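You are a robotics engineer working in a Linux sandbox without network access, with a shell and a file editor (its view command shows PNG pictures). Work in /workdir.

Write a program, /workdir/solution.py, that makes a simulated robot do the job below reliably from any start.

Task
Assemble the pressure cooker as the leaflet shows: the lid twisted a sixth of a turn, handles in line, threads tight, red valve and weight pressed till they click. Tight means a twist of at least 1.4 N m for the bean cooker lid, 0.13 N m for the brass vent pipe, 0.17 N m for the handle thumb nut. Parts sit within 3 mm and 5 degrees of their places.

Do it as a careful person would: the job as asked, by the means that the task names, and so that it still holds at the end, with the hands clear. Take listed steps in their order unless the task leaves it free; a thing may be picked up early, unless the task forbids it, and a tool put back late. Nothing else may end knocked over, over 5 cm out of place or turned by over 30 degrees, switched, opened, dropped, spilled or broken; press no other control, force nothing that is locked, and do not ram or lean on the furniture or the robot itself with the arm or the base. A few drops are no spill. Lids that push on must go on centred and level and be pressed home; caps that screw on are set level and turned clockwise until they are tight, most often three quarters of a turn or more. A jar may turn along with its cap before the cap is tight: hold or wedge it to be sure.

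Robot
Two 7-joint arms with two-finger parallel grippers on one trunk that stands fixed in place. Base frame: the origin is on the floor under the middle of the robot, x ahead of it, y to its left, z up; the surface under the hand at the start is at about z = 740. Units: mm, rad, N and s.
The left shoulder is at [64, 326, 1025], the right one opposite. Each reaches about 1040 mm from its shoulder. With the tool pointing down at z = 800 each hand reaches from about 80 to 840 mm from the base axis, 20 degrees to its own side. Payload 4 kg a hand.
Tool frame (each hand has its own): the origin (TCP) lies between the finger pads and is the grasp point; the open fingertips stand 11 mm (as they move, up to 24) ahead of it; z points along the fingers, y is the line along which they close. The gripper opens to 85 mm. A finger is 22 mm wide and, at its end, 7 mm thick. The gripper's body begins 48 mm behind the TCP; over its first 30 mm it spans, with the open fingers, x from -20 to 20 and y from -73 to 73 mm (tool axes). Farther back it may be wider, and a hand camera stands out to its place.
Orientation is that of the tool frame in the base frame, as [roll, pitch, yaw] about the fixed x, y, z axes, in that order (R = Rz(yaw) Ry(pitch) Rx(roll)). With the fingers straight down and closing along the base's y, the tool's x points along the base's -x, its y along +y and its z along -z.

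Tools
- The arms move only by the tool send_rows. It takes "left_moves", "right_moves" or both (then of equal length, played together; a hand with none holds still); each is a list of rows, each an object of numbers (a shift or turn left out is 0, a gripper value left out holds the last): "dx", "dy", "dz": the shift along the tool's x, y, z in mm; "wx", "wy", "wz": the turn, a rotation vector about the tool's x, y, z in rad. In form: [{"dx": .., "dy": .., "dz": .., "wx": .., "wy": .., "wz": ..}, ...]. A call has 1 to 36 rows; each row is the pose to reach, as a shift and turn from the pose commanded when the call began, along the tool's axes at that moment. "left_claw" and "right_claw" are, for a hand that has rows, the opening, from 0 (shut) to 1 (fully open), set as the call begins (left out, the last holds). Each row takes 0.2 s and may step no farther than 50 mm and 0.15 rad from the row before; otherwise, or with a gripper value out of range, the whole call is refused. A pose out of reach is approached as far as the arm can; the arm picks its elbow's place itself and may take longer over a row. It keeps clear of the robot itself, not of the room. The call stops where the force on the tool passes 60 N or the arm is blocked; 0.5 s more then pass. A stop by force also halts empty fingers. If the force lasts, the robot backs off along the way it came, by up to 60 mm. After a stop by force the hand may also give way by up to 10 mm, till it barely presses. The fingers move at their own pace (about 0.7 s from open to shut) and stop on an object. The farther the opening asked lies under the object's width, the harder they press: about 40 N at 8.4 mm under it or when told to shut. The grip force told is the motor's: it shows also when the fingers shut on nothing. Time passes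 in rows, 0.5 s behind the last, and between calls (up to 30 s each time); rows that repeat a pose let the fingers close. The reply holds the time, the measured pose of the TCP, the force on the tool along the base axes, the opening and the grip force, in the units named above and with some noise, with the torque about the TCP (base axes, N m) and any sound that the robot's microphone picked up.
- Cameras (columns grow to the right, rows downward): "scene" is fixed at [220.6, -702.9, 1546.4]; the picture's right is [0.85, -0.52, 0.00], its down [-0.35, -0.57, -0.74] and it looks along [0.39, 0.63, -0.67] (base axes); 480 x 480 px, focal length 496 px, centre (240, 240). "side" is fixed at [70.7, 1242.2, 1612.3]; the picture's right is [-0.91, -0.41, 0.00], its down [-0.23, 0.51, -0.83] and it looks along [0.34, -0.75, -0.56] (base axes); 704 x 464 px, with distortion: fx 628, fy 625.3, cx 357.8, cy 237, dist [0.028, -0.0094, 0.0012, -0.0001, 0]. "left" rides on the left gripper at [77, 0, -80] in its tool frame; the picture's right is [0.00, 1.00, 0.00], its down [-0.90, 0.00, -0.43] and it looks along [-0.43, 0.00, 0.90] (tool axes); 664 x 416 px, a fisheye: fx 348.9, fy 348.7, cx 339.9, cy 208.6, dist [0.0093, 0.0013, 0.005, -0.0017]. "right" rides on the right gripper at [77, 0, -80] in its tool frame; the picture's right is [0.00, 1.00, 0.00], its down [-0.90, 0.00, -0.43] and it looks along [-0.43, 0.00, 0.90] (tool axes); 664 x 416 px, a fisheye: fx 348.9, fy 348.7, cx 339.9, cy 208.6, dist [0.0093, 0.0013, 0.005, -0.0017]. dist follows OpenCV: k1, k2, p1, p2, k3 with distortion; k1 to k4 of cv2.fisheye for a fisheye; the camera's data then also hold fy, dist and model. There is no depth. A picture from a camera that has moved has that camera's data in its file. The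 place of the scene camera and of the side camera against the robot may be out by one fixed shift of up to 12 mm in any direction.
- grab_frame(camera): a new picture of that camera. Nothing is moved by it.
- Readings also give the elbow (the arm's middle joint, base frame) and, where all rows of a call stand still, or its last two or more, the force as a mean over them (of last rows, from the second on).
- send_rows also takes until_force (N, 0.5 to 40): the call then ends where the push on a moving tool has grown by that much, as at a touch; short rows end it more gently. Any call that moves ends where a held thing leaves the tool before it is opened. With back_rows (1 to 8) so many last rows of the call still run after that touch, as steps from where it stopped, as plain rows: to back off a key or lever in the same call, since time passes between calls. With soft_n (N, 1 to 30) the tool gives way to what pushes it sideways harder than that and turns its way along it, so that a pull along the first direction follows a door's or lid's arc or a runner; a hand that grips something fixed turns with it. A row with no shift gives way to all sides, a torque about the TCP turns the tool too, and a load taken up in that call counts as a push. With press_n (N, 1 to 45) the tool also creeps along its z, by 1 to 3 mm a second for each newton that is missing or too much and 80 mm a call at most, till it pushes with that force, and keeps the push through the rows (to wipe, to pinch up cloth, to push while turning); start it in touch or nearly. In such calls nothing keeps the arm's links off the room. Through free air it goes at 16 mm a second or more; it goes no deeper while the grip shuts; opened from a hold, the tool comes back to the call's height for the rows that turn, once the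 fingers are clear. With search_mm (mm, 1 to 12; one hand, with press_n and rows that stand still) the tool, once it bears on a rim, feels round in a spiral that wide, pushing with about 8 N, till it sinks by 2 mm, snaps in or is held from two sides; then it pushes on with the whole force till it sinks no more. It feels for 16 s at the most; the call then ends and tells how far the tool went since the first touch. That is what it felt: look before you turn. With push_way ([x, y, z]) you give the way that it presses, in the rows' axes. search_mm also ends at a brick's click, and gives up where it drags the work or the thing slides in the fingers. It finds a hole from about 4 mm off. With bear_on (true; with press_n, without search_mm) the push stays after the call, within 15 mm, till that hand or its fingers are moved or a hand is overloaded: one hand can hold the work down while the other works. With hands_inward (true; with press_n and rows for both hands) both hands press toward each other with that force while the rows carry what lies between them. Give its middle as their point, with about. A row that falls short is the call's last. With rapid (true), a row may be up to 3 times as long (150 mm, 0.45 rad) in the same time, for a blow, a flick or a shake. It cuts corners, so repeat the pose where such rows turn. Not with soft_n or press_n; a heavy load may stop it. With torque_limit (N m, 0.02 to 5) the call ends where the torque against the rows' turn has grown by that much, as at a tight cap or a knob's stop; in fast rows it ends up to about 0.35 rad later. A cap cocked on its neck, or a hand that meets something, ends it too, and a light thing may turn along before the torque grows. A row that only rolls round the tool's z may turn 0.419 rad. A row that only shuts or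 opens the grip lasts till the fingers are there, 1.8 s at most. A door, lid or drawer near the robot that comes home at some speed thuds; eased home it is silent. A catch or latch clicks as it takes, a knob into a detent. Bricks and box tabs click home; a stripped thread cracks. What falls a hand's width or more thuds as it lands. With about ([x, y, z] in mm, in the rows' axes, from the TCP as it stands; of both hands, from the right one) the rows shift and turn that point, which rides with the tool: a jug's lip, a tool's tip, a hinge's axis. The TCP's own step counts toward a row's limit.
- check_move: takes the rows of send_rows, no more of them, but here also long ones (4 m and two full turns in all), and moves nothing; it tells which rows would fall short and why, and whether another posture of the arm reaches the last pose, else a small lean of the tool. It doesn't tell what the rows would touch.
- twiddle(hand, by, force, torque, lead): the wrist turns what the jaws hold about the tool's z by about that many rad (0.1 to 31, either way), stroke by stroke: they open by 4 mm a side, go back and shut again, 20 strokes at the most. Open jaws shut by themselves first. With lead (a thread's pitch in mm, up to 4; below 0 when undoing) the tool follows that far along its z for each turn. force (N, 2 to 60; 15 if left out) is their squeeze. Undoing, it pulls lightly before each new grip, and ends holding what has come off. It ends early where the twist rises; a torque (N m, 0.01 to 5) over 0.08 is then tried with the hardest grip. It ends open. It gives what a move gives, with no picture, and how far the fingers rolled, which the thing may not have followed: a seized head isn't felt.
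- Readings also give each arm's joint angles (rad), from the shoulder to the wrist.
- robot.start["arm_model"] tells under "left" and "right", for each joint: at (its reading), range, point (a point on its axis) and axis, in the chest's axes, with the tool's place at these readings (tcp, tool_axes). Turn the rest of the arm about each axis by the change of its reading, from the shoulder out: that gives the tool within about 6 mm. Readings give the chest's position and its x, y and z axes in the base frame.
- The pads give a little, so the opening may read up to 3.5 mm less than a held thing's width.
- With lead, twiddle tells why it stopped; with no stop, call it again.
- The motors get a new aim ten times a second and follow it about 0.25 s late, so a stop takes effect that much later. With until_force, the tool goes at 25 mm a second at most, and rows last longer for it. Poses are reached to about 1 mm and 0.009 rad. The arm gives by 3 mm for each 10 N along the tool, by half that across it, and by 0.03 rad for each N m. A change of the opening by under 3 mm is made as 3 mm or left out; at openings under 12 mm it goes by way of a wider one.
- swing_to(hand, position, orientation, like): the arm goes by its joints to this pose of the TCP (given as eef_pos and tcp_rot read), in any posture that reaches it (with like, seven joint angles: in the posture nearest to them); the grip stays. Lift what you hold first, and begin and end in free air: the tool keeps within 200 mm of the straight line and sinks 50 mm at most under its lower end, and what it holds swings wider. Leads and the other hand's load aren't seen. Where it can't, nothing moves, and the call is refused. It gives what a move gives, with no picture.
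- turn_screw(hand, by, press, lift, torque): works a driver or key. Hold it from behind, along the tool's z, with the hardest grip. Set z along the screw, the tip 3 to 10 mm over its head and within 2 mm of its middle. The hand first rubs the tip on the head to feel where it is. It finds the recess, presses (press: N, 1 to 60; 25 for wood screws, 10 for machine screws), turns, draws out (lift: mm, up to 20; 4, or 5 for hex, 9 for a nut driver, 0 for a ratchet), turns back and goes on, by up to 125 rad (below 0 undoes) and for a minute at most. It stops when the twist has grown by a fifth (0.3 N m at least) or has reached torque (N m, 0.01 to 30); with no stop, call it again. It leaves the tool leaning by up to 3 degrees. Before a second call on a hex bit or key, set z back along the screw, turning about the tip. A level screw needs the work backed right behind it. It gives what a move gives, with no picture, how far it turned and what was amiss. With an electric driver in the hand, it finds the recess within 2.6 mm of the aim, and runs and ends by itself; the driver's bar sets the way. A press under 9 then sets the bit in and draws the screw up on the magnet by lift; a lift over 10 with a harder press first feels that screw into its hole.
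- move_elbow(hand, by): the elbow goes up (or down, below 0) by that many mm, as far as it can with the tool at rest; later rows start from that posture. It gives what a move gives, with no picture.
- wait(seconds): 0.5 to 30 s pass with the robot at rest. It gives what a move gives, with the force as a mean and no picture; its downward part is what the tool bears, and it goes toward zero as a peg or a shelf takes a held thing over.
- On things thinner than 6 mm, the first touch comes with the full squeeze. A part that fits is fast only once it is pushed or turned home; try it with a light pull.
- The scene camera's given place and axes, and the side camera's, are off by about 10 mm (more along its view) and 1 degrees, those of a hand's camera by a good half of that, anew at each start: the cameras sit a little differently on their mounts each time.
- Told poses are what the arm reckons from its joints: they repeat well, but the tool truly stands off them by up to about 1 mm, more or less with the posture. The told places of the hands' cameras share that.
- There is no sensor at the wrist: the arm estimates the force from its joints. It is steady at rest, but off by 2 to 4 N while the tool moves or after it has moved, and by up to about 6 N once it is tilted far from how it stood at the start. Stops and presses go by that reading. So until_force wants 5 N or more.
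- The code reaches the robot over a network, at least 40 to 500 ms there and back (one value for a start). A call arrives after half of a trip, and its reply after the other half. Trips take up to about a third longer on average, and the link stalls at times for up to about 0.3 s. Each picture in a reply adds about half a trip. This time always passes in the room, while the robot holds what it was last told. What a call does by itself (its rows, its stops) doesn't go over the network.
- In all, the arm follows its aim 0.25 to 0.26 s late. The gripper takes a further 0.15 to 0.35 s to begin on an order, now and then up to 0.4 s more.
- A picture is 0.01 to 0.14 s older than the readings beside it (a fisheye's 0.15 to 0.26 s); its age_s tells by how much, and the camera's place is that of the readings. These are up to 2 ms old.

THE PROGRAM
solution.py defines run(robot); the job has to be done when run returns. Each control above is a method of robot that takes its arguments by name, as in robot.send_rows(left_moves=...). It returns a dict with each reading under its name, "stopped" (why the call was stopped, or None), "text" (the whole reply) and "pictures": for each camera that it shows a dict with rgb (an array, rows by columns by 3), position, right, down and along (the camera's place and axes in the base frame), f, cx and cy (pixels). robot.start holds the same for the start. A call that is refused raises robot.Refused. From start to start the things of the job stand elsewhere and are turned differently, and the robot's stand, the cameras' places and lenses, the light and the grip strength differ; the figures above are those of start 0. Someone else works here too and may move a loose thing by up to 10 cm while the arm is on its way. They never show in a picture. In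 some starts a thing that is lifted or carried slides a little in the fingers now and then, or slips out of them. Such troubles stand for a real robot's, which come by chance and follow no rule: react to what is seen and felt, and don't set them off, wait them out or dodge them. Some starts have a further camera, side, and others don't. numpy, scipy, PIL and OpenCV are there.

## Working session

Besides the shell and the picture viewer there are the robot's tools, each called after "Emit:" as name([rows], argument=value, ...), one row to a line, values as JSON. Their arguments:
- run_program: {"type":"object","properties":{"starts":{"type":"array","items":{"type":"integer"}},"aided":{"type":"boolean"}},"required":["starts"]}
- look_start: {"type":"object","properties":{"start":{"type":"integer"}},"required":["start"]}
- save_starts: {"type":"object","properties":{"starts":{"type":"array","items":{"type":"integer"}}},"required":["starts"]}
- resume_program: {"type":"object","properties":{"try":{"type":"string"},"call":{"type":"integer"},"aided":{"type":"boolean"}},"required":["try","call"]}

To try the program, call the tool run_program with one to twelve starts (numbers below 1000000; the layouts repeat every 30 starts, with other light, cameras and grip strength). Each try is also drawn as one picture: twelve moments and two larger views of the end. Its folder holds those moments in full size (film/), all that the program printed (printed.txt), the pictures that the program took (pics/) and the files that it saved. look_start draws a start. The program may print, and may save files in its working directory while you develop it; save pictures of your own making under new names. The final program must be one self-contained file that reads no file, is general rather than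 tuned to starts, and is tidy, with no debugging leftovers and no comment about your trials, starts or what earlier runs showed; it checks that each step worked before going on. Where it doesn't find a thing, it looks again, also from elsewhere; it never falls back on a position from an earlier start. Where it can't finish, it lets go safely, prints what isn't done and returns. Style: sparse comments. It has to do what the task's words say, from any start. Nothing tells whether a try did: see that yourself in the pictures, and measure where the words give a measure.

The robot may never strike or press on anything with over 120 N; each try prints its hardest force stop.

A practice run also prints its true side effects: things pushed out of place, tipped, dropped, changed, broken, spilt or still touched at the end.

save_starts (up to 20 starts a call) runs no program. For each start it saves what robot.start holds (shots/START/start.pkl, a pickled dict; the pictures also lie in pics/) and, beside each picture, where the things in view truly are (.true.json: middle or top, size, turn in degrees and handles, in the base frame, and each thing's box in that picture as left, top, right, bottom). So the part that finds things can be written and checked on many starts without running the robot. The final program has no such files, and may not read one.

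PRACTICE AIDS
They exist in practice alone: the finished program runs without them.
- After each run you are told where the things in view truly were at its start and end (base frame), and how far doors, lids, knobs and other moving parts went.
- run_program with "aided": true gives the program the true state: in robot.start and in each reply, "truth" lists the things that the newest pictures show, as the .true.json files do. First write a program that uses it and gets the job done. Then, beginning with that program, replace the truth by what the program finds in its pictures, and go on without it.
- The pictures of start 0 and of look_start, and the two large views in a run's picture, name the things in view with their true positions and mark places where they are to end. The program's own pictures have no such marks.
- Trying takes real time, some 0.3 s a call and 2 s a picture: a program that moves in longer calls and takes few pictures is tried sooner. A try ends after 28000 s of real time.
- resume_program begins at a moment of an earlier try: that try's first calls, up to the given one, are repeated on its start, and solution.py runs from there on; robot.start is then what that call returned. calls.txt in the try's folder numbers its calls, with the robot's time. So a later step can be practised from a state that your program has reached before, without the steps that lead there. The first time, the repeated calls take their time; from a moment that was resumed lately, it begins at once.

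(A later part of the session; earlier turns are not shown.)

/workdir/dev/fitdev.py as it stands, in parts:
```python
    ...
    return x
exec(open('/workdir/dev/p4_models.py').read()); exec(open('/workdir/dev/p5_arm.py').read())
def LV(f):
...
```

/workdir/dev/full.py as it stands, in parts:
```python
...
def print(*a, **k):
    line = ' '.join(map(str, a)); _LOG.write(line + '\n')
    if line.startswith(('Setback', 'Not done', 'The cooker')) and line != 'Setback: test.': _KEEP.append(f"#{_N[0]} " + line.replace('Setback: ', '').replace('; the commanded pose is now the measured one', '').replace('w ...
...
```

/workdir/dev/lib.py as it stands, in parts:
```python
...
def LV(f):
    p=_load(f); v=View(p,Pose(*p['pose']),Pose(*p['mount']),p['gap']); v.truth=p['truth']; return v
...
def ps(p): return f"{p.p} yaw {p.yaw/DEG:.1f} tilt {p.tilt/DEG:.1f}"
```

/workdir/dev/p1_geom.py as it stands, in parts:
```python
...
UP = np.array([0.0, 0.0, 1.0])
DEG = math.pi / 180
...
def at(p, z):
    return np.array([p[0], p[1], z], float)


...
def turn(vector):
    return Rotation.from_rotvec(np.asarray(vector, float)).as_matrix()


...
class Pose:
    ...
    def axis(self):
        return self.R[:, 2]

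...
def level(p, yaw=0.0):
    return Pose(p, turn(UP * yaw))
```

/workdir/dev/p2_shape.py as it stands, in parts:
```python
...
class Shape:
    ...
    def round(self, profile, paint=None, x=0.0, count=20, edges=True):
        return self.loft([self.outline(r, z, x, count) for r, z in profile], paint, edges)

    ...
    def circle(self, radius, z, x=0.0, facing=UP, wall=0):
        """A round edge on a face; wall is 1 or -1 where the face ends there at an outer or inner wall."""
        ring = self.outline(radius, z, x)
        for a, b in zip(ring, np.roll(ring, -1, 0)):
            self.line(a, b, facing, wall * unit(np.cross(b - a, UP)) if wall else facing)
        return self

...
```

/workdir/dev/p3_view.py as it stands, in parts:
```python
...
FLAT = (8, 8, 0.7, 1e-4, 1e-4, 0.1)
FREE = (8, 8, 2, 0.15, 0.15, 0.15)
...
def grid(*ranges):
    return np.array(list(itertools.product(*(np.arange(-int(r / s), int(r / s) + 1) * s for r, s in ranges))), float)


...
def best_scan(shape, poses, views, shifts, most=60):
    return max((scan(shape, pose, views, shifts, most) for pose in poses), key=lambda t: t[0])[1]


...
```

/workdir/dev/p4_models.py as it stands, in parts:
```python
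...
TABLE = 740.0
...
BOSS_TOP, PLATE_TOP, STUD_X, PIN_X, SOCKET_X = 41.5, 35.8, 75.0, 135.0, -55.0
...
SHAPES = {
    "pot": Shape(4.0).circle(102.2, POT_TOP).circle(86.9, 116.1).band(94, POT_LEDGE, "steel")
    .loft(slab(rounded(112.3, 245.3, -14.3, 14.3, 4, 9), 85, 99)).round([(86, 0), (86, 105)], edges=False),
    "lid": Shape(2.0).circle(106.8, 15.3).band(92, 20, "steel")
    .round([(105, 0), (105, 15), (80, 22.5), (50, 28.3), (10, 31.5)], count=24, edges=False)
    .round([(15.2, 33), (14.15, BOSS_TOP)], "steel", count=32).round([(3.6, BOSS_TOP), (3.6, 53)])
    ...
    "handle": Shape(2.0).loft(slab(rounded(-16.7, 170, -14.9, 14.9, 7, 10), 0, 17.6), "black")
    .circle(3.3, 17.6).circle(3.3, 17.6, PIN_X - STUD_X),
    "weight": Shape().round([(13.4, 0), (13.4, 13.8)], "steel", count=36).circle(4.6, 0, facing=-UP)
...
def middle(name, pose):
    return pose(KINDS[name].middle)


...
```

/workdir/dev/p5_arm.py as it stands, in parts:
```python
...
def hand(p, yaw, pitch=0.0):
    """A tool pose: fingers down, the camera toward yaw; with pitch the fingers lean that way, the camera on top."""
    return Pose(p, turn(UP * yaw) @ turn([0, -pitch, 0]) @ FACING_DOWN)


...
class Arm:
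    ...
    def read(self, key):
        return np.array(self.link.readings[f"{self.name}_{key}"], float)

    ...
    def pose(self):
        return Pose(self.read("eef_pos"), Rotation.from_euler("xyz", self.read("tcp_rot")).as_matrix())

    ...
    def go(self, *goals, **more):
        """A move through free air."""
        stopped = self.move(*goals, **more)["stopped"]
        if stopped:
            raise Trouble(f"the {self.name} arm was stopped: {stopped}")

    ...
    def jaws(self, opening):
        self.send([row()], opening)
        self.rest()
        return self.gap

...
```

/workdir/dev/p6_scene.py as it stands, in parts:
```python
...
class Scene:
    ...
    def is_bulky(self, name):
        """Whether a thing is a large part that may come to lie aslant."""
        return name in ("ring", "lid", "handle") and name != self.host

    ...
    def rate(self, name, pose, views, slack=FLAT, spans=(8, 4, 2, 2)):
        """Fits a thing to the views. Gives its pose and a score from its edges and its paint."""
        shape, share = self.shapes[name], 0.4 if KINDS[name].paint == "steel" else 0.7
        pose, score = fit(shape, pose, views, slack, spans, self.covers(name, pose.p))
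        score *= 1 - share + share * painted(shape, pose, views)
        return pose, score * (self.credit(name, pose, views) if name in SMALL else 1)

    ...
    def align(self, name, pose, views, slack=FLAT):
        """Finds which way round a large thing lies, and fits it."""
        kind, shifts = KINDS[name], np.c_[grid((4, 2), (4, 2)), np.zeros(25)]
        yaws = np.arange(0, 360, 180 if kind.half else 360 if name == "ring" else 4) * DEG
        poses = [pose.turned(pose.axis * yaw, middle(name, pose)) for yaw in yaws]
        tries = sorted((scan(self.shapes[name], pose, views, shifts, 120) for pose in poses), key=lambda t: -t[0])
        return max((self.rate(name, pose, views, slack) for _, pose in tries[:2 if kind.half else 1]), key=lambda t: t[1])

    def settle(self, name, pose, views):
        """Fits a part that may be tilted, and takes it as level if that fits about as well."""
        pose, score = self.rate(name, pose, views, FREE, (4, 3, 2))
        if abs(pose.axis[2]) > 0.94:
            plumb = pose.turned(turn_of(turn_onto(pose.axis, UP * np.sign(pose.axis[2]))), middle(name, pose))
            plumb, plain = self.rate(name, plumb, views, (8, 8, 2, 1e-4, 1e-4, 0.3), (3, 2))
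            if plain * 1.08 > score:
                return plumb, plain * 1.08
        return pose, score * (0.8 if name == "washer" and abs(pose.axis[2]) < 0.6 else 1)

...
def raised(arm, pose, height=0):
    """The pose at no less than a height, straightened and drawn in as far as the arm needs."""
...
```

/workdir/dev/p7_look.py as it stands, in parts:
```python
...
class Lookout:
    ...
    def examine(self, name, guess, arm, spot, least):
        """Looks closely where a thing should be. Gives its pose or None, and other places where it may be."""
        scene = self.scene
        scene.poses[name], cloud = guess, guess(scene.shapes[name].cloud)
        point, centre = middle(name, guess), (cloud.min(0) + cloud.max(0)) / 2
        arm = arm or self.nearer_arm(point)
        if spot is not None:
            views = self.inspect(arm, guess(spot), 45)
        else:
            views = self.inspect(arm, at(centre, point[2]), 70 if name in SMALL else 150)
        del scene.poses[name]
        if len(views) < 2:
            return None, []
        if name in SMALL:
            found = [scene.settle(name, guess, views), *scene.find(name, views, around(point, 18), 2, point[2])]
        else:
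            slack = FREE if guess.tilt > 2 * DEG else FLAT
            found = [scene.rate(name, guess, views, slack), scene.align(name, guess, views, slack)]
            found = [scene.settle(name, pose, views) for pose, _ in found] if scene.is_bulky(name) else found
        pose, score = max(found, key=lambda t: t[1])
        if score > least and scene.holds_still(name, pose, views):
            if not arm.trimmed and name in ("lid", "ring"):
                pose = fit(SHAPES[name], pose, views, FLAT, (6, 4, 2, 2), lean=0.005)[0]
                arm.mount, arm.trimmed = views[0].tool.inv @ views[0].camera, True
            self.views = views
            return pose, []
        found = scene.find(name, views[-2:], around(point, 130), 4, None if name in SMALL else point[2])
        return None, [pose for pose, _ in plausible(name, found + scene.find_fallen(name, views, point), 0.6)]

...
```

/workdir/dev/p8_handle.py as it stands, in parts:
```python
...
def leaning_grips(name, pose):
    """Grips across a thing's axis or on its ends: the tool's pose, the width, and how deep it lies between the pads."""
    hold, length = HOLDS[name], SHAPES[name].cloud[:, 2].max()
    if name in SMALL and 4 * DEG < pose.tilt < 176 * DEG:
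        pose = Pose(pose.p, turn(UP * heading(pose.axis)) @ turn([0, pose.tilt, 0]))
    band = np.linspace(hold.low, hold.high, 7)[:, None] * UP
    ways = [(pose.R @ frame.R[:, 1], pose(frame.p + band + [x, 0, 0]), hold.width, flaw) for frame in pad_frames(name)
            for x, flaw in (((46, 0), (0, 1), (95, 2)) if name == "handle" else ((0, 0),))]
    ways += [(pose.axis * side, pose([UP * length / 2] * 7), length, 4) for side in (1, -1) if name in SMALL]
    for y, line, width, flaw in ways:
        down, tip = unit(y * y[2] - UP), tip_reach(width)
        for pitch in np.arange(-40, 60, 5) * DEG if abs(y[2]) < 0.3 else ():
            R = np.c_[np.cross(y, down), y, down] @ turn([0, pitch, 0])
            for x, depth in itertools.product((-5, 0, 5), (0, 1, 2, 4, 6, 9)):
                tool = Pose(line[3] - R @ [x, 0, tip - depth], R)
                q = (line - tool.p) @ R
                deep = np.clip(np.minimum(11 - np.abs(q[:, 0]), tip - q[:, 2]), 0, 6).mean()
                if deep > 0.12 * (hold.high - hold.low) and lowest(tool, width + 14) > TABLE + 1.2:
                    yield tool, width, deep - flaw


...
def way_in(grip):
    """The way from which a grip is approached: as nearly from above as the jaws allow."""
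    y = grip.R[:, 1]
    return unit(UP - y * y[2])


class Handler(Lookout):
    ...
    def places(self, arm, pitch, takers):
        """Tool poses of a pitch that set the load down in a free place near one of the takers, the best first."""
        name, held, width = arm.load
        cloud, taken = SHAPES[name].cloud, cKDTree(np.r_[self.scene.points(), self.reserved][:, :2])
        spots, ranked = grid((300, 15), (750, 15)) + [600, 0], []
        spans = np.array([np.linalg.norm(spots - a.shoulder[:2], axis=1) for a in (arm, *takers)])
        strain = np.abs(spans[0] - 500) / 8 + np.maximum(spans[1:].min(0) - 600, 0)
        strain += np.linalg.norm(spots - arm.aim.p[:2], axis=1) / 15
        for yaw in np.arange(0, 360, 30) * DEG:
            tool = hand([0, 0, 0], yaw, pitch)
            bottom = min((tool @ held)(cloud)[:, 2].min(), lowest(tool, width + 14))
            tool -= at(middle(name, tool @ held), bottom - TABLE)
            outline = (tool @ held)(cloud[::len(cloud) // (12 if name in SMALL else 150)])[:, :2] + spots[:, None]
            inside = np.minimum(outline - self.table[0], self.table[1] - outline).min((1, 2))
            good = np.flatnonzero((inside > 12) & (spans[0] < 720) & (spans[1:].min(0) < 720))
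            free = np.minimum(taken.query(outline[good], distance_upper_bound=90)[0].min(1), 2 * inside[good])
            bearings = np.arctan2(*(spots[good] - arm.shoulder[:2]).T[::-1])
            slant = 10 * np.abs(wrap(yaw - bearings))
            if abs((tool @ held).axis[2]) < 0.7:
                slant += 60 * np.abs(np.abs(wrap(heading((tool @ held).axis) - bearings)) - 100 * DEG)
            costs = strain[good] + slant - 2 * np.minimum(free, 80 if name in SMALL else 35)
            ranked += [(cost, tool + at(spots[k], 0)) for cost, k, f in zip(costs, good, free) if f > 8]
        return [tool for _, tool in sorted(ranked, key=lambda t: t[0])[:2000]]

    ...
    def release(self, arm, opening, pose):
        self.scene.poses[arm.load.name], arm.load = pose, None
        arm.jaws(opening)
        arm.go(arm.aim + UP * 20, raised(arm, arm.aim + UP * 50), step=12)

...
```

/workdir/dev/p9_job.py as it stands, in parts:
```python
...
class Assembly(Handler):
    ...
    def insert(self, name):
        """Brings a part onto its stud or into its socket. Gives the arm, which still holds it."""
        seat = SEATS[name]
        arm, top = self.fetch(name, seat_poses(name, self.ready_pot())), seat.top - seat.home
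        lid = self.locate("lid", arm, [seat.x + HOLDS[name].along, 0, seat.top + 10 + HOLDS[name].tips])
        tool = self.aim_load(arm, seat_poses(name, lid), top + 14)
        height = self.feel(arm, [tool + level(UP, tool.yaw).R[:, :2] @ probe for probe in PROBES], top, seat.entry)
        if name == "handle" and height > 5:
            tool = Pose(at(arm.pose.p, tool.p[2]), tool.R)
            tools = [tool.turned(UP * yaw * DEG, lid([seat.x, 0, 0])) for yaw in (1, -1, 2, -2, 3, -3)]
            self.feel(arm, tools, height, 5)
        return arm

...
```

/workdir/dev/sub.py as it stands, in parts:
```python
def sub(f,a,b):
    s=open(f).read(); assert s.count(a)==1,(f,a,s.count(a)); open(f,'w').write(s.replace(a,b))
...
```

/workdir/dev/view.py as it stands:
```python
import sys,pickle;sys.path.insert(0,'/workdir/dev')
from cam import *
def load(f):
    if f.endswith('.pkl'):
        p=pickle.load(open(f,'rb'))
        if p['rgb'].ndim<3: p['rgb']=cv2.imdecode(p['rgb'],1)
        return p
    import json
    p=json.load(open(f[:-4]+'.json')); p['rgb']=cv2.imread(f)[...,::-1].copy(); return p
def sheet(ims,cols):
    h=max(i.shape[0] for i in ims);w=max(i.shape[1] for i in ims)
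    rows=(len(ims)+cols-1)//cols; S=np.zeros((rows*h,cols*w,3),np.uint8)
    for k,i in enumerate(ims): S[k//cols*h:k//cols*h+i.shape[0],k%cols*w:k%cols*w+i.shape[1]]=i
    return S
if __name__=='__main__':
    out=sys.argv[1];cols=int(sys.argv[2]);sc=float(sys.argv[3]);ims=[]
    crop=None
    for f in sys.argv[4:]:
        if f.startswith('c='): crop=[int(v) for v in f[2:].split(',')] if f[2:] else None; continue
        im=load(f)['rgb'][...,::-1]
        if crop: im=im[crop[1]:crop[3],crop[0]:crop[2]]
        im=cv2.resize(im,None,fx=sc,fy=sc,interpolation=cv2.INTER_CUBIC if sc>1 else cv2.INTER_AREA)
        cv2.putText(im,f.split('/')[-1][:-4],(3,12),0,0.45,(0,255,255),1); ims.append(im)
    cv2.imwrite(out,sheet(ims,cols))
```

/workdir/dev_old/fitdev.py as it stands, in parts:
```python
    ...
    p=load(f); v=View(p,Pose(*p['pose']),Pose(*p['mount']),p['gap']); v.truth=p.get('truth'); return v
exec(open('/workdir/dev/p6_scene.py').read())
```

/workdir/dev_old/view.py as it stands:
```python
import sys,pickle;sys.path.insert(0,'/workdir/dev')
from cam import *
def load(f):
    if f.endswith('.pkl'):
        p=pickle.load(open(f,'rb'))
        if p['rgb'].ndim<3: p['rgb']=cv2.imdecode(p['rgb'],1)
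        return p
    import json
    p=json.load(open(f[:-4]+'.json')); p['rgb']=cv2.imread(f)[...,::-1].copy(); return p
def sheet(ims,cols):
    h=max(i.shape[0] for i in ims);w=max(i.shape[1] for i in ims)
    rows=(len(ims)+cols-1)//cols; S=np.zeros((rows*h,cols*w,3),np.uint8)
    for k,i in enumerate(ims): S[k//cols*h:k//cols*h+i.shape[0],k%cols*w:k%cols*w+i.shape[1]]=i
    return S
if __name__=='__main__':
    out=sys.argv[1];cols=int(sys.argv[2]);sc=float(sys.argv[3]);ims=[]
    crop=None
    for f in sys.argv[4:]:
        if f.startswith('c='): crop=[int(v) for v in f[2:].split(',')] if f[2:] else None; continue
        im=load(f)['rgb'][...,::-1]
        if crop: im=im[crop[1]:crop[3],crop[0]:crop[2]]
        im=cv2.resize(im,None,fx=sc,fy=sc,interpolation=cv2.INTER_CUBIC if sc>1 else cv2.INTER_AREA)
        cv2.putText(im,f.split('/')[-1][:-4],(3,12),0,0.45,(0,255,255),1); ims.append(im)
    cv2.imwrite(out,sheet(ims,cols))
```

```bash
cd /workdir; ls runs/059_start208 | tr '\n' ' ' | cut -c1-1500; echo; cat dev/lib.py; cat dev/e_drop.py; cat dev/p2_shape.py
```

```text
calls.txt film film.png log.txt pics printed.txt solution.py v0005.pkl v0008.pkl v0011.pkl v0014.pkl v0016.pkl v0018.pkl v0020.pkl v0024.pkl v0026.pkl v0028.pkl v0030.pkl v0034.pkl v0036.pkl v0038.pkl v0042.pkl v0044.pkl v0046.pkl v0048.pkl v0050.pkl v0052.pkl v0057.pkl v0059.pkl v0061.pkl v0064.pkl v0074.pkl v0076.pkl v0078.pkl v0082.pkl v0084.pkl v0086.pkl v0088.pkl v0103.pkl v0105.pkl v0107.pkl v0109.pkl v0111.pkl v0113.pkl v0115.pkl v0130.pkl v0132.pkl v0134.pkl v0136.pkl v0138.pkl v0140.pkl v0143.pkl v0150.pkl v0152.pkl v0154.pkl v0157.pkl v0166.pkl v0168.pkl v0170.pkl v0176.pkl v0178.pkl v0180.pkl v0182.pkl v0184.pkl v0186.pkl v0188.pkl v0196.pkl v0205.pkl v0207.pkl v0209.pkl v0213.pkl v0219.pkl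 v0248.pkl v0250.pkl v0252.pkl v0254.pkl v0256.pkl v0258.pkl v0260.pkl v0266.pkl v0269.pkl v0271.pkl v0273.pkl v0276.pkl v0278.pkl v0327.pkl v0329.pkl v0331.pkl v0333.pkl v0339.pkl v0349.pkl v0351.pkl v0353.pkl v0355.pkl v0357.pkl v0359.pkl v0362.pkl v0375.pkl v0377.pkl v0379.pkl v0383.pkl v0397.pkl v0399.pkl v0401.pkl v0403.pkl v0416.pkl v0418.pkl v0420.pkl v0424.pkl v0438.pkl v0440.pkl v0442.pkl v0444.pkl v0457.pkl v0459.pkl v0461.pkl v0463.pkl v0465.pkl v0467.pkl v0469.pkl v0471.pkl v0473.pkl v0475.pkl 

import sys,pickle,glob,re,time
for f in sorted(glob.glob('/workdir/dev/p[1-9]_*.py')): exec(open(f).read())
sys.path.insert(0,'/workdir/dev')
from view import load as _load, sheet
np.set_printoptions(precision=1,suppress=True,linewidth=170)
def LV(f):
    p=_load(f); v=View(p,Pose(*p['pose']),Pose(*p['mount']),p['gap']); v.truth=p['truth']; return v
def true_pose(n,T):
    t=T[n]; c=np.array(t['centre'],float); y=t['yaw']*DEG
    off={'pot':71.5,'lid':29,'handle':76.5}.get(n,0)
    return level(at(c-off*way(y),c[2]-t['size'][2]/2),y)
def ps(p): return f"{p.p} yaw {p.yaw/DEG:.1f} tilt {p.tilt/DEG:.1f}"

_DROPS = {'ring': 1, 'lid': 1, 'handle': 2}
_aim = Assembly.aim_load
_RNG = []
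def _aim2(self, arm, seats, height):
    name = arm.load.name
    if not _RNG: _RNG.append(np.random.default_rng(int(abs(self.link.robot.start['left_eef_pos'][0] * 1000 + TRUTH['pot']['centre'][1]))))
    rng = _RNG[0]
    if _DROPS.get(name, 0) > 0:
        _DROPS[name] -= 1
        seat = self.best_seat(arm, arm.load.pose, seats)
        for _ in range(50):
            off = way(rng.uniform(0, 7)) * rng.uniform(5, 130 if name not in SMALL else 60) + UP * (height + rng.uniform(10, 60))
            goal = raised(arm, seat @ arm.load.pose.inv + off)
            if arm.reaches(goal): break
        self.travel(arm, goal)
        arm.jaws(min(85, arm.gap + 25)); arm.rest(6); arm.jaws(0); self.link.call('grab_frame', camera='scene')
        t = TRUTH[name]; print(f"Setback: TEST drop {name} {off.round()} -> {(np.array(t['centre']) - true_pose('pot').p).round()} tilt {t.get('tilt')}")
        raise Trouble('test')
    return _aim(self, arm, seats, height)
Assembly.aim_load = _aim2


# ---------------------------------------------------------------- shapes

def rounded(x0, x1, y0, y1, r0, r1):
    """A rectangle's outline with corners of radius r0 at x0 and r1 at x1."""
    corners = (x1 - r1, y1 - r1, r1), (x0 + r0, y1 - r0, r0), (x0 + r0, y0 + r0, r0), (x1 - r1, y0 + r1, r1)
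    return [(x + r * math.cos(a), y + r * math.sin(a))
            for k, (x, y, r) in enumerate(corners) for a in (k + np.linspace(0, 1, 7 if r else 1)) * math.pi / 2]


def slab(outline, *heights):
    return [[(x, y, z) for x, y in outline] for z in heights]


class Shape:
    """Convex pieces, for hiding, and samples on their edges and painted faces, for matching."""

    def __init__(self, spacing=1.5):
        self.spacing, self.pieces, self.rows, self.faces = spacing, [], [], collections.defaultdict(list)

    def line(self, a, b, n1, n2, sharp=True):
        count = max(1, round(norm(b - a) / self.spacing))
        for s in (np.arange(count) + 0.5) / count:
            self.rows.append(np.r_[a + (b - a) * s, unit(b - a), n1, n2, sharp, norm(b - a) / count])

    def loft(self, rings, paint=None, edges=True):
        rings = np.array(rings, float)
        ahead = np.roll(rings, -1, 1)
        sides = unit(np.cross(ahead[:-1] - rings[:-1], rings[1:] - rings[:-1]))
        top = unit(np.cross(rings[0] - rings[0, 0], ahead[0] - rings[0, 0]).sum(0))
        normals = np.r_[sides.reshape(-1, 3), [-top, top]]
        points = np.r_[rings[:-1].reshape(-1, 3), [rings[0, 0], rings[-1, 0]]]
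        self.pieces.append((normals, (normals * points).sum(1), rings.reshape(-1, 3)))
        for k, i in np.ndindex(*rings.shape[:2]) if edges else ():
            below, above = sides[k - 1, i] if k else -top, sides[k, i] if k < len(sides) else top
            self.line(rings[k, i], ahead[k, i], below, above, below @ above < 0.85)
            if k < len(sides):
                self.line(rings[k, i], rings[k + 1, i], sides[k, i - 1], above, sides[k, i - 1] @ above < 0.6)
            if paint and k < len(sides):
                self.faces[paint].append(np.r_[(rings[k:k + 2, i] + ahead[k:k + 2, i]).mean(0) / 2, above])
            if paint and k in (0, len(sides)):
                self.faces[paint].append(np.r_[0.65 * rings[k, i] + 0.35 * rings[k].mean(0), top if k else -top])
        return self

    def outline(self, radius, z, x=0.0, count=None):
        count = count or int(np.clip(2 * math.pi * radius / self.spacing, 20, 120))
        a = (np.arange(count) + 0.5) * 2 * math.pi / count
        return np.c_[np.cos(a), np.sin(a), 0 * a] * radius / math.cos(math.pi / count) + [x, 0, z]

    def round(self, profile, paint=None, x=0.0, count=20, edges=True):
        return self.loft([self.outline(r, z, x, count) for r, z in profile], paint, edges)

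    def box(self, xs, ys, zs, paint=None, edges=True):
        return self.loft(slab(rounded(*sorted(xs), *sorted(ys), 0, 0), *zs), paint, edges)

    def circle(self, radius, z, x=0.0, facing=UP, wall=0):
        """A round edge on a face; wall is 1 or -1 where the face ends there at an outer or inner wall."""
        ring = self.outline(radius, z, x)
        for a, b in zip(ring, np.roll(ring, -1, 0)):
            self.line(a, b, facing, wall * unit(np.cross(b - a, UP)) if wall else facing)
        return self

    def band(self, radius, z, paint):
        self.faces[paint] += [np.r_[point, UP] for point in self.outline(radius, z)]
        return self

    def plus(self, other, place):
        both, rows = Shape(self.spacing), np.array(other.rows)
        rows[:, :12] = np.hstack([place(rows[:, :3])] + [rows[:, k:k + 3] @ place.R.T for k in (3, 6, 9)])
        both.pieces = self.pieces + [(n @ place.R.T, d + n @ place.R.T @ place.p, place(c)) for n, d, c in other.pieces]
        both.rows, both.faces = np.r_[self.rows, rows], self.faces
        return both

    def crosswise(self):
        """The shape with only those edges that tell a shift along x."""
        shape = Shape(self.spacing)
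        shape.pieces, shape.rows = self.pieces, [row for row in self.rows if abs(row[3]) < 0.9]
        return shape

    def hides(self, eye, points, grow=-0.2):
        hidden = np.zeros(len(points), bool)
        for normals, offsets, _ in self.pieces:
            inside = offsets + grow - points @ normals.T
            closing = (eye - points) @ normals.T
            t = inside / np.where(np.abs(closing) < 1e-9, 1e-9, closing)
            hidden |= np.where(closing < 0, t, 0).max(1, initial=0) < np.where(closing >= 0, t, 1).min(1, initial=1)
        return hidden

    def contains(self, points):
        return self.hides(points, points, -1)

    def edges(self, eye):
        """The edges seen from a point: places, directions, lengths, and the way outward where they are outline."""
        rows = self.rows = np.asarray(self.rows)
        sight = unit(eye - rows[:, :3])
        a, b = (sight * rows[:, 6:9]).sum(1), (sight * rows[:, 9:12]).sum(1)
        outward = unit(rows[:, 6:9] * np.abs(b)[:, None] + rows[:, 9:12] * np.abs(a)[:, None]) * (a * b < 0)[:, None]
        keep = (a * b < 0) | ((rows[:, 12] > 0) & (np.minimum(a, b) > 0.12))
        keep[keep] = ~self.hides(eye, rows[keep, :3])
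        return rows[keep, :3], rows[keep, 3:6], rows[keep, 13], outward[keep]

    def cloud(self):
        """Points all over the surface."""
        parts = [np.asarray(rows)[:, :3] for rows in (self.rows, *self.faces.values())]
        for normals, offsets, corners in self.pieces:
            step = np.clip(np.ptp(corners, axis=0).max() / 12, 2.2, 4.5)
            lattice = np.array(list(itertools.product(*map(np.arange, corners.min(0) + 1, corners.max(0), [step] * 3))))
            depth = offsets - lattice @ normals.T
            i, k = np.nonzero((depth < 1.01 * step) & (depth.min(1) > 0)[:, None])
            skin = lattice[i] + normals[k] * depth[i, k, None]
            parts += [corners, skin[(skin @ normals.T - offsets).max(1) < 0.1]]
        points = np.concatenate(parts)
        return points[np.unique(np.round(points / self.spacing), axis=0, return_index=True)[1]]
```

```bash
cd /workdir; cat dev/p3_view.py; cat dev/p1_geom.py
```

```text
# ---------------------------------------------------------------- the fingers and the camera

# A paint's warmth (red over green) and yellowness, as logarithms against the table's, and their spreads.
PAINTS = {"table": (0.0, 0.0, 0.06, 0.05), "steel": (0.17, -0.07, 0.06, 0.06), "black": (0.18, -0.09, 0.07, 0.07),
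          "cream": (0.19, -0.01, 0.05, 0.05), "wood": (0.43, -0.02, 0.06, 0.06), "orange": (0.68, -0.07, 0.08, 0.07),
          "red": (1.25, -1.07, 0.23, 0.23), "brass": (0.32, 0.72, 0.13, 0.25)}


def tip_reach(gap):
    """How far the fingertips stand ahead of the TCP."""
    return -32.7 + math.sqrt(57.15 ** 2 - (gap / 2 - 5.6) ** 2)


@functools.lru_cache(64)
def finger_shape(gap, edges=False):
    shape, tip = Shape(1.0), tip_reach(gap)
    pad = rounded(tip - 37.7, tip, -11, 11, 0, 4.95)
    for s in (-1, 1):
        def ys(a, b):
            return sorted(s * (0.503 * gap - 0.2 + y) for y in (a, b))
        shape.loft([[(x, y, z) for z, x in pad] for y in ys(0.24, 6.96)], edges=edges)
        shape.box((-8, 8), ys(6.96, 16), (tip - 45, tip - 7), edges=False)
        shape.box((-20, 20), ys(0, 48), (tip - 90, tip - 40.7), edges=False)
    shape.rows = [row for row in shape.rows if row[2] > tip - 33.7]
    return shape


def edge_field(rgb, blur):
    """Edge strength and doubled edge direction at each pixel."""
    soft = cv2.GaussianBlur(rgb, (0, 0), blur)
    gy, gx = np.gradient(soft, axis=(0, 1))
    field = np.dstack([(gy * gy - gx * gx).sum(2), -2 * (gx * gy).sum(2)])
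    floor = ((9 + 0.075 * soft.mean(2)) / (0.8 + blur)) ** 2
    return (field / (floor + np.linalg.norm(field, axis=2))[..., None]).astype(np.float32)


class View:
    """A hand camera's picture; the camera's pose has x to the right, y down and z ahead."""

    def __init__(self, picture, tool, mount, gap, load=None):
        self.rgb = cv2.GaussianBlur(picture["rgb"].astype(np.float32), (0, 0), 0.6)
        self.focus = np.array([picture["f"], picture.get("fy", picture["f"])])
        self.centre = np.array([picture["cx"], picture["cy"]])
        self.dist = np.r_[np.asarray(picture["dist"])[3::-1], 1.0]
        self.tool, self.camera, self.gap = tool, tool @ mount, gap
        self.held = [(SHAPES[load.name], tool @ load.pose)] if load else []

    @property
    def eye(self):
        return self.camera.p

    def project(self, points):
        q = (np.asarray(points, float) - self.eye) @ self.camera.R
        r = np.hypot(q[..., 0], q[..., 1]) + 1e-9
        angle = np.arctan2(r, q[..., 2])
        bent = angle * np.polyval(self.dist, np.minimum(angle, 1.4) ** 2)
        return q[..., :2] * (bent / r)[..., None] * self.focus + self.centre

    def ray(self, pixels):
        q = (np.asarray(pixels, float) - self.centre) / self.focus
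        angle = bent = np.hypot(q[..., 0], q[..., 1]) + 1e-9
        for _ in range(4):
            angle = bent / np.polyval(self.dist, angle ** 2)
        return np.concatenate([q * (np.sin(angle) / bent)[..., None], np.cos(angle)[..., None]], -1) @ self.camera.R.T

    def within(self, pixels, margin=4):
        return ((pixels > margin) & (pixels < np.array(self.rgb.shape[1::-1]) - 1 - margin)).all(-1)

    def shows(self, points, grow=0.8):
        points, back = np.atleast_2d(points), self.tool.inv
        return self.within(self.project(points)) & ~finger_shape(self.gap).hides(back(self.eye), back(points), grow)

    def sample(self, pixels, image=None):
        places = np.asarray(pixels, np.float32)
        return cv2.remap(self.rgb if image is None else image, places[..., 0], places[..., 1], cv2.INTER_LINEAR,
                         borderMode=cv2.BORDER_REPLICATE)

    def free(self):
        """A picture that is 1 where the camera sees past the fingers."""
        height, width = self.rgb.shape[:2]
        pixels = np.dstack(np.meshgrid(np.linspace(0, width, width // 4), np.linspace(0, height, height // 4)))
        free = self.shows(self.eye + 300 * self.ray(pixels.reshape(-1, 2)), 3.0).reshape(pixels.shape[:2])
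        return cv2.resize(free.astype(np.float32), (width, height))

    def field(self):
        return edge_field(self.rgb, 1.3)

    def wide_field(self):
        return cv2.GaussianBlur(self.field, (0, 0), 3.5) * self.free[..., None]

    def roughly_shows(self, points, along):
        """For each of many outlines, the evidence from edges within some pixels of it."""
        pixels = self.project(points)
        x, y = np.moveaxis(unit(self.project(points + along * 0.1) - pixels), -1, 0)
        a, b = (ndimage.map_coordinates(self.wide_field[..., k], pixels.T[::-1], order=0).T for k in (0, 1))
        return (a * (x * x - y * y) + b * 2 * x * y).mean(-1)

    def table(self):
        """The table's colour, which is the bluest wide surface."""
        colours = self.rgb[::4, ::4].reshape(-1, 3)
        colours = colours[(colours.max(1) < 250) & (colours.min(1) > 45)]
        if len(colours) < 100:
            return np.array([146.0, 170.0, 178.0])
        blue = (colours[:, 2] - colours[:, 0]) / (colours.sum(1) + 30)
        return np.median(colours[np.abs(blue - np.quantile(blue, 0.88, method="lower")) < 0.02], 0)

    def paint(self, name, pixels):
        """How much the colour at each pixel is like a paint."""
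        red, green, blue = np.moveaxis(np.log((self.sample(pixels) + 8) / (self.table + 8)), -1, 0)
        a, b, a_spread, b_spread = PAINTS[name]
        off = ((red - green - a) / a_spread) ** 2 + ((2 * green - red - blue - b) / b_spread) ** 2
        like = 1 / (1 + off ** 2 / 16)
        dark = np.clip(0.5 - 3 * (red + 0.35), 0, 1)
        return like * (dark if name == "black" else 1 - 0.5 * dark if name in ("steel", "cream") else 1)

    def steps(self, points, along, span):
        """The strongest colour steps across edges: their distances in pixels, strengths, and pixels per mm."""
        across = unit(np.cross(points - self.eye, along))
        pixels = self.project(points)
        tangent = unit(self.project(points + along * 0.1) - pixels)
        normal = np.c_[-tangent[:, 1], tangent[:, 0]]
        scale = ((self.project(points + across * 0.1) - pixels) * normal).sum(1) * 10
        s = np.arange(-span - 1.5, span + 1.51, 0.5)
        line = pixels[:, None] + normal[:, None] * s[:, None]
        colours = sum(self.sample(line + tangent[:, None] * t) for t in (-0.9, 0, 0.9)) / 3
        g = np.linalg.norm(colours[:, 3:] - colours[:, :-3], axis=2)
        g /= 12 + 0.05 * (colours[:, 3:] + colours[:, :-3]).mean(2)
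        a, b, c = g[:, :-2], g[:, 1:-1], g[:, 2:]
        peak = np.where((b > a) & (b >= c), b * b / (1 + b * b), 0)
        place = (s[2:-3] + 0.25) + 0.25 * np.clip((a - c) / np.minimum(a - 2 * b + c, -1e-9), -1, 1)
        best = np.argsort(-peak, 1)[:, :4]
        return np.take_along_axis(place, best, 1), np.take_along_axis(peak, best, 1), across * scale[:, None]


# ---------------------------------------------------------------- matching shapes to pictures

FLAT = (8, 8, 0.7, 1e-4, 1e-4, 0.1)
FREE = (8, 8, 2, 0.15, 0.15, 0.15)


def seen_edges(shape, pose, view, others=()):
    """A shape's edges in a view, with their weights. With no shape, the outline of the fingers."""
    points, along, length, outward = (shape or finger_shape(view.gap, True)).edges(pose.inv(view.eye))
    points, along = pose(points), along @ pose.R.T
    sight = points - view.eye
    weight = length * np.linalg.norm(np.cross(along, sight), axis=1) / (sight ** 2).sum(1) * view.focus[0] / 3
    weight = np.minimum(weight, 2) * np.where(outward.any(1), 1, 0.7 if shape else 0)
    keep = (view.shows(points) if shape else view.within(view.project(points))) & (weight > 0)
    for other, place in (o for o in (*others, *view.held) if o[0] is not shape):
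        keep[keep] = ~other.hides(place.inv(view.eye), place.inv(points[keep]), -0.4)
    return points[keep], along[keep], weight[keep], outward[keep] @ pose.R.T


def pull(places, strengths, moved, width):
    """Each sample's soft choice among its steps: the distance left in pixels, and how well it is met."""
    left = places - moved[:, None]
    w = strengths * np.exp(-0.5 * (left / width) ** 2)
    sharp = w * w + 1e-12
    return (sharp * left).sum(1) / sharp.sum(1), w.max(1)


def fit(shape, pose, views, slack=FLAT, spans=(6, 3, 2), others=(), frame=None, lean=1e-7):
    """Moves a shape onto the edges in the views. Gives its pose and the share of its edges that are met.

    slack says how far it may shift and turn along the frame's axes, and lean how far the camera of the views
    may turn about the TCP. Others may hide it.
    """
    frame = block_diag(*[np.eye(3) if frame is None else frame] * 2, np.eye(3))
    stiff = frame @ np.diag(np.r_[slack, [lean] * 3] ** -2.0) @ frame.T
    gone, score = np.zeros(9), 0.0
    for span in spans:
        found = []
        for view in views:
            points, along, weight, _ = seen_edges(shape, pose, view, others)
            if len(points) > 3:
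                places, strengths, across = view.steps(points, along, span)
                J = np.c_[across, np.cross(points - pose.p, across), np.cross(across, points - view.tool.p) @ view.tool.R]
                found.append((places, strengths, J, weight))
        if sum(len(f[0]) for f in found) < 20:
            return pose, 0.0
        places, strengths, J, weight = map(np.concatenate, zip(*found))
        step = np.zeros(9)
        for width in np.geomspace(span * 0.6, max(0.6, span * 0.2), 7):
            left, met = pull(places, strengths, J @ step, width)
            Jw = J.T * (met * weight)
            step += np.linalg.solve(Jw @ J + stiff, Jw @ left - stiff @ (gone + step))
        pose, gone = (pose + step[:3]).turned(step[3:6]), gone + step
        for view in views:
            view.camera = view.camera.turned(view.tool.R @ step[6:], view.tool.p)
        score = np.average(pull(places, strengths, J @ step, 0.8)[1], weights=weight)
    return pose, float(score)


def grid(*ranges):
    return np.array(list(itertools.product(*(np.arange(-int(r / s), int(r / s) + 1) * s for r, s in ranges))), float)


def scan(shape, pose, views, shifts, most=60, bias=0.15):
    """Tries a shape at many small shifts. Gives the most evidence from edges and the pose that has it."""
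    total = np.zeros(len(shifts))
    for view in views:
        points, along, weight, _ = seen_edges(shape, pose, view)
        if len(points) > 8:
            pick = np.searchsorted(np.cumsum(weight), (np.arange(most) + 0.5) / most * weight.sum())
            points, pixels = points[pick], view.project(points[pick])
            x, y = unit(view.project(points + along[pick] * 0.1) - pixels).T
            rates = view.project(points + np.eye(3)[:, None]) - pixels
            field = view.sample(pixels + np.tensordot(shifts, rates, 1), view.field)
            total += (field[..., 0] * (x * x - y * y) + field[..., 1] * 2 * x * y - bias).mean(1) * weight.sum()
    return total.max(), pose + shifts[np.argmax(total)]


def best_scan(shape, poses, views, shifts, most=60):
    return max((scan(shape, pose, views, shifts, most) for pose in poses), key=lambda t: t[0])[1]


def painted(shape, pose, views):
    """How much more of its paints there is on a shape than just around it."""
    gains = []
    for view, (paint, faces) in itertools.product(views, shape.faces.items()):
        eye, faces = pose.inv(view.eye), np.asarray(faces)
        inside = faces[(unit(eye - faces[:, :3]) * faces[:, 3:]).sum(1) > 0.4, :3]
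        inside = pose(inside[~shape.hides(eye, inside)])
        rim, _, _, outward = seen_edges(shape, pose, view)
        around = (rim + 3 * outward)[outward.any(1)]
        inside, around = inside[view.shows(inside)], around[~shape.hides(eye, pose.inv(around), 1.5)]
        inside, around = (view.paint(paint, view.project(p)[None])[0] if len(p) else [0] for p in (inside, around))
        gains.extend(inside - np.mean(around))
    return max(0.0, np.mean(gains or [0]))
import collections
import functools
import itertools
import math
import re

import cv2
import numpy as np
from scipy import ndimage
from scipy.linalg import block_diag
from scipy.spatial import cKDTree
from scipy.spatial.transform import Rotation

UP = np.array([0.0, 0.0, 1.0])
DEG = math.pi / 180


def unit(v):
    v = np.asarray(v, float)
    return v / (np.linalg.norm(v, axis=-1, keepdims=True) + 1e-12)


def norm(v):
    return float(np.linalg.norm(v))


def wrap(a):
    return (a + math.pi) % (2 * math.pi) - math.pi


def way(yaw):
    return np.array([math.cos(yaw), math.sin(yaw), 0.0])


def heading(v):
    return math.atan2(v[1], v[0])


def at(p, z):
    return np.array([p[0], p[1], z], float)


def around(p, reach):
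    return np.array([p[:2] - reach, p[:2] + reach])


def nearest(points, others):
    return cKDTree(others).query(points)[0].min() if len(others) else math.inf


def turn(vector):
    return Rotation.from_rotvec(np.asarray(vector, float)).as_matrix()


def turn_of(R):
    return Rotation.from_matrix(R).as_rotvec()


def turn_onto(a, b):
    axis = np.cross(a, b)
    if norm(axis) < 1e-6:
        axis = np.cross(a, [1.0, 0.1, 0.0]) * 1e-6
    return turn(unit(axis) * math.atan2(norm(axis), np.dot(a, b)))


class Pose:
    def __init__(self, p=(0, 0, 0), R=None):
        self.p = np.array(p, float)
        self.R = np.eye(3) if R is None else np.array(R, float)

    def __call__(self, points):
        return np.asarray(points, float) @ self.R.T + self.p

    def __matmul__(self, other):
        return Pose(self(other.p), self.R @ other.R)

    def __add__(self, shift):
        return Pose(self.p + shift, self.R)

    def __sub__(self, shift):
        return Pose(self.p - shift, self.R)

    @property
    def inv(self):
        return Pose(-self.R.T @ self.p, self.R.T)

    @property
    def yaw(self):
        return heading(self.R[:, 0])

    @property
    def axis(self):
        return self.R[:, 2]

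    @property
    def tilt(self):
        return math.acos(np.clip(self.R[2, 2], -1, 1))

    def turned(self, vector, about=None):
        about = self.p if about is None else about
        R = turn(vector)
        return Pose(about + R @ (self.p - about), R @ self.R)


def level(p, yaw=0.0):
    return Pose(p, turn(UP * yaw))
```

```bash
cd /workdir; python3 dev/view.py /tmp/a.png 3 0.9 runs/059_start208/v0355.pkl runs/059_start208/v0357.pkl runs/059_start208/v0359.pkl runs/059_start208/v0254.pkl runs/059_start208/v0256.pkl runs/059_start208/v0258.pkl; grep -h "slip\|left the tool" runs/0[45]*_start*/log.txt | grep Setback | sort | uniq -c | sort -rn | head -5
for f in runs/0[45]*_start*/log.txt; do awk -v f=$f '/== mount |== seal|== close/{h=$2" "$3} /Setback.*(left the tool|slipped)/{print h}' $f; done | sed 's/\[.*//' | sort | uniq -c
```

```text
     14 Setback: the right arm was stopped: stopped in row 5 (right hand): the held thing left the tool; the commanded pose is now the measured one.
      9 Setback: the right arm was stopped: stopped in row 7 (right hand): the held thing left the tool; the commanded pose is now the measured one.
      7 Setback: the left arm was stopped: stopped in row 6 (left hand): the held thing left the tool; the commanded pose is now the measured one.
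      7 Setback: the left arm was stopped: stopped in row 5 (left hand): the held thing left the tool; the commanded pose is now the measured one.
      6 Setback: the right arm was stopped: stopped in row 12 (right hand): the held thing left the tool; the commanded pose is now the measured one.
      5 
     12 close 
     10 mount handle
      8 mount nut
     17 mount pipe
      7 mount valve
      2 mount washer
     10 mount weight
     13 seal 
```

View /tmp/a.png

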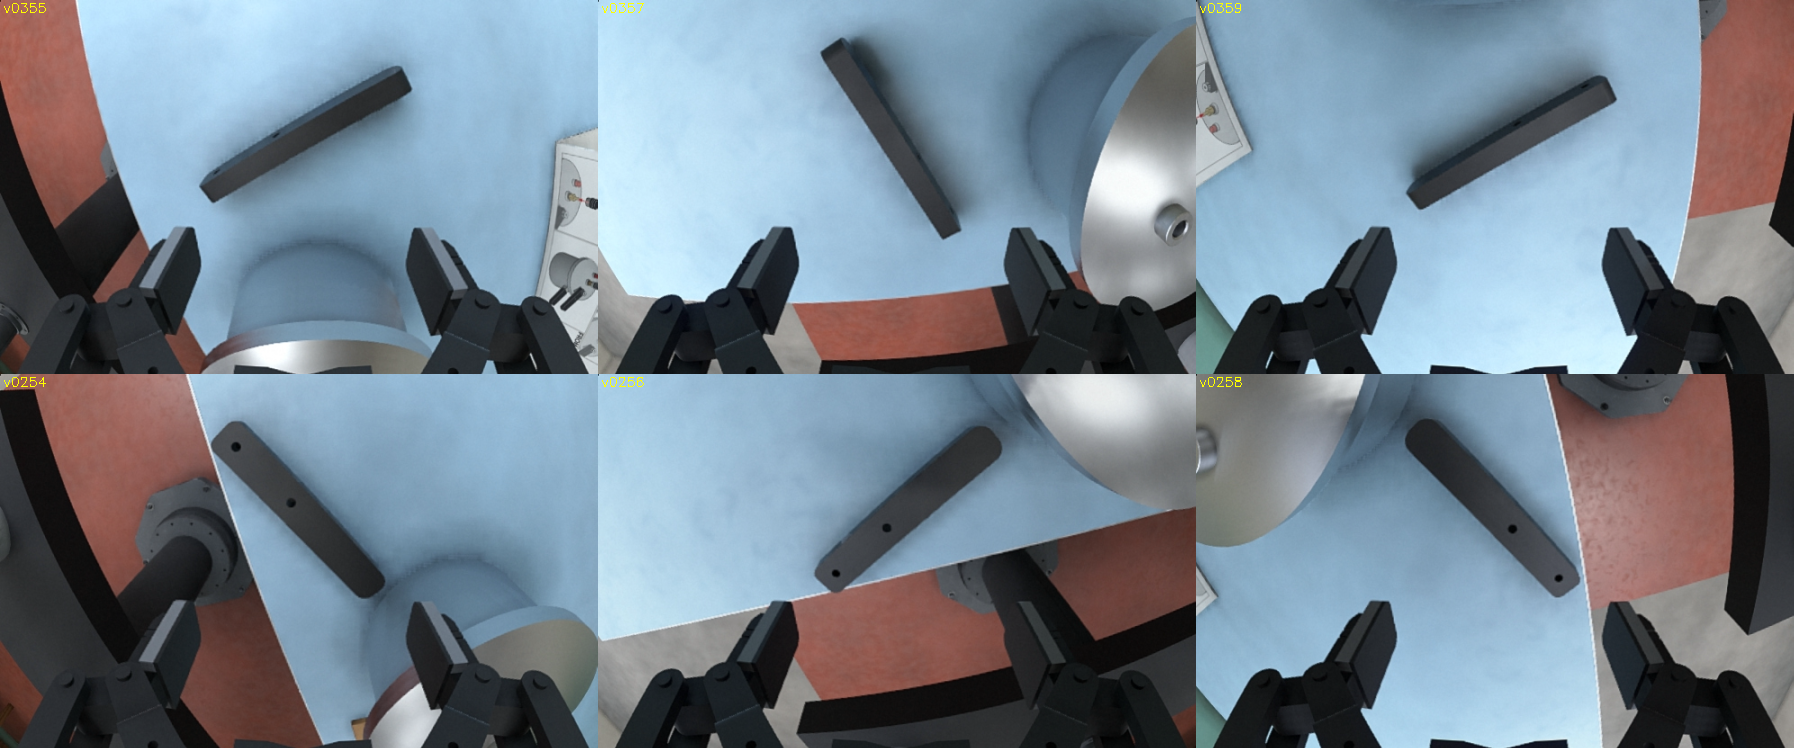

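```bash
cd /workdir; mkdir -p dev/old059; cp dev/p[1-9]_*.py dev/old059/; cat dev/sub.py; cat > /tmp/ed.py <<'EOF'
exec(open('/workdir/dev/sub.py').read())
sub('p4_models.py', '''    .circle(3.3, 17.6).circle(3.3, 17.6, PIN_X - STUD_X),''',
'''    .circle(3.3, 17.6).circle(3.3, 17.6, PIN_X - STUD_X).circle(3.3, 0, facing=-UP).circle(3.3, 0, PIN_X - STUD_X, -UP),''')
sub('p6_scene.py', '''    def settle(self, name, pose, views):''', '''    def lay_handle(self, guess, views):
        """The handle's best poses near a guess, flat on the table and standing on its narrow side."""
        shifts = grid((12, 1.5), (12, 1.5), (0, 1))
        for roll, height in (0, 8.8), (90 * DEG, 14.9):
            centre, lay = at(middle("handle", guess), TABLE + height), Pose(R=turn([roll, 0, 0])) @ Pose([-76.5, 0, -8.8])
            poses = [level(centre, guess.yaw + yaw * DEG) @ lay for yaw in range(-6, 7, 2)]
            yield self.align("handle", best_scan(SHAPES["handle"], poses, views, shifts, 120), views)

    def settle(self, name, pose, views):''')
sub('p7_look.py', '''            found = [scene.settle(name, pose, views) for pose, _ in found] if scene.is_bulky(name) else found
''', '''            found += scene.lay_handle(guess, views) if name == "handle" else []
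            found = [scene.settle(name, pose, views) for pose, _ in found] if scene.is_bulky(name) else found
''')
sub('p8_handle.py', '''    for y, line, width, flaw in ways:
''', '''    ways += [(pose.axis * side, pose([[76.5, 0, length / 2]] * 7) + UP * 12.5, length, 0) for side in (1, -1) if name == "handle"]
    for y, line, width, flaw in ways:
''')
sub('p8_handle.py', '''        for yaw in np.arange(0, 360, 30) * DEG:
            tool = hand([0, 0, 0], yaw, pitch)
''', '''        roll = 42 * DEG * (name == "handle" and abs(held.axis[1]) > 0.7)  # set down on its edge, it then sinks flat
        for yaw in np.arange(0, 360, 30) * DEG:
            tool = hand([0, 0, 0], yaw, pitch) @ Pose(R=turn([roll, 0, 0]))
''')
sub('p8_handle.py', '''        arm.jaws(opening)
        arm.go(arm.aim + UP * 20, raised(arm, arm.aim + UP * 50), step=12)''', '''        arm.jaws(opening)
        arm.go(arm.aim + way_in(arm.aim) * 20, raised(arm, arm.aim + way_in(arm.aim) * 50), step=12)''')
sub('p9_job.py', 'name == "handle" and height > 5:', 'name == "handle" and height > 8:')
EOF
cd dev && python3 /tmp/ed.py; cd ..; cat > /tmp/t1.py <<'EOF'
exec(open('/workdir/dev/lib.py').read())
for run,ids,guesses in (('059_start208',(349,351,353),[level([489.5,247.6,740],30*DEG)]),('059_start208',(355,357,359),[level([495.7,233.4,748.6],23.5*DEG),level([637.1,290.7,741.4],-156.5*DEG)]),('059_start208',(254,256,258),[level([407.2,294.9,740.1],-62.3*DEG),level([413,298,745],-60*DEG)@Pose(R=turn([0.8,0,0]))])):
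    views=[LV(f'/workdir/runs/{run}/v{i:04d}.pkl') for i in ids]
    print(views[0].truth['handle'])
    for guess in guesses:
        sc=Scene(); t=time.time()
        slack = FREE if guess.tilt > 2 * DEG else FLAT
        found=[sc.rate('handle',guess,views,slack),sc.align('handle',guess,views,slack)]
        found+=sc.lay_handle(guess,views)
        found=[sc.settle('handle',p,views) for p,_ in found]
        for p,s in found: print('  ',ps(p),p([76.5,0,8.8]),round(s,2))
        print(time.time()-t)
EOF
OMP_NUM_THREADS=1 python3 /tmp/t1.py
```

```text
def sub(f,a,b):
    s=open(f).read(); assert s.count(a)==1,(f,a,s.count(a)); open(f,'w').write(s.replace(a,b))
def between(f,a,b,new):
    s=open(f).read(); i=s.index(a); j=s.index(b,i); open(f,'w').write(s[:i]+new+s[j:])
{'name': 'cooker lid handle', 'centre': [564.0, 265.0, 755.0], 'size': [187.0, 30.0, 18.0], 'yaw': 24.0, 'tilt': 90, 'foot_top_z': [740.0, 770.0]}
   [481.4 258.2 734.1] yaw 23.5 tilt 2.9 [551.4 289.1 742.8] 0.08
   [481.4 258.2 734.1] yaw 23.5 tilt 2.9 [551.4 289.1 742.8] 0.08
   [484.5 259.5 734.1] yaw 23.5 tilt 2.9 [554.5 290.4 742.8] 0.08
   [622.5 320.4 756.2] yaw -156.5 tilt 95.0 [555.8 281.8 755.3] 0.08
0.5919973850250244
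{'name': 'cooker lid handle', 'centre': [564.0, 265.0, 755.0], 'size': [187.0, 30.0, 18.0], 'yaw': 24.0, 'tilt': 90, 'foot_top_z': [740.0, 770.0]}
   [497.  232.  750.3] yaw 23.4 tilt 8.0 [567.7 261.3 759.1] 0.3
   [497.  232.  750.3] yaw 23.4 tilt 8.0 [567.7 261.3 759.1] 0.3
   [497.  232.  750.3] yaw 23.4 tilt 8.0 [567.7 261.3 759.1] 0.3
   [490.7 242.5 755. ] yaw 23.5 tilt 90.0 [564.3 264.9 755. ] 0.57
0.5593240261077881
   [634.8 291.8 750.1] yaw -156.5 tilt 8.1 [565.2 260.2 759.1] 0.3
   [497.  232.  750.3] yaw 23.4 tilt 8.0 [567.7 261.3 759.1] 0.3
   [497.  232.  750.3] yaw 23.4 tilt 8.0 [567.7 261.3 759.1] 0.3
   [497.7 226.3 755. ] yaw 23.5 tilt 90.0 [564.3 264.9 755. ] 0.57
0.4792909622192383
{'name': 'cooker lid handle', 'centre': [443.0, 227.0, 749.0], 'size': [187.0, 30.0, 18.0], 'yaw': -62.0, 'tilt': 0, 'foot_top_z': [740.0, 758.0]}
   [407.2 294.9 740.1] yaw -62.3 tilt 0.0 [442.8 227.1 748.9] 0.7
   [407.2 294.9 740.1] yaw -62.3 tilt 0.0 [442.8 227.1 748.9] 0.7
   [407.2 294.9 740.1] yaw -62.3 tilt 0.0 [442.8 227.1 748.9] 0.7
   [490.1 167.2 742.9] yaw 117.7 tilt 87.0 [446.7 230.8 743.5] 0.2
0.5734672546386719
   [411.3 297.  742.8] yaw -62.3 tilt 36.5 [442.3 226.8 749.6] 0.42
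   [411.3 297.  742.8] yaw -62.3 tilt 36.5 [442.3 226.8 749.6] 0.42
   [407.2 294.9 740.1] yaw -62.3 tilt 0.0 [442.8 227.1 748.9] 0.7
   [490.1 167.2 742.9] yaw 117.7 tilt 87.0 [446.7 230.8 743.5] 0.2
0.4584531784057617
```

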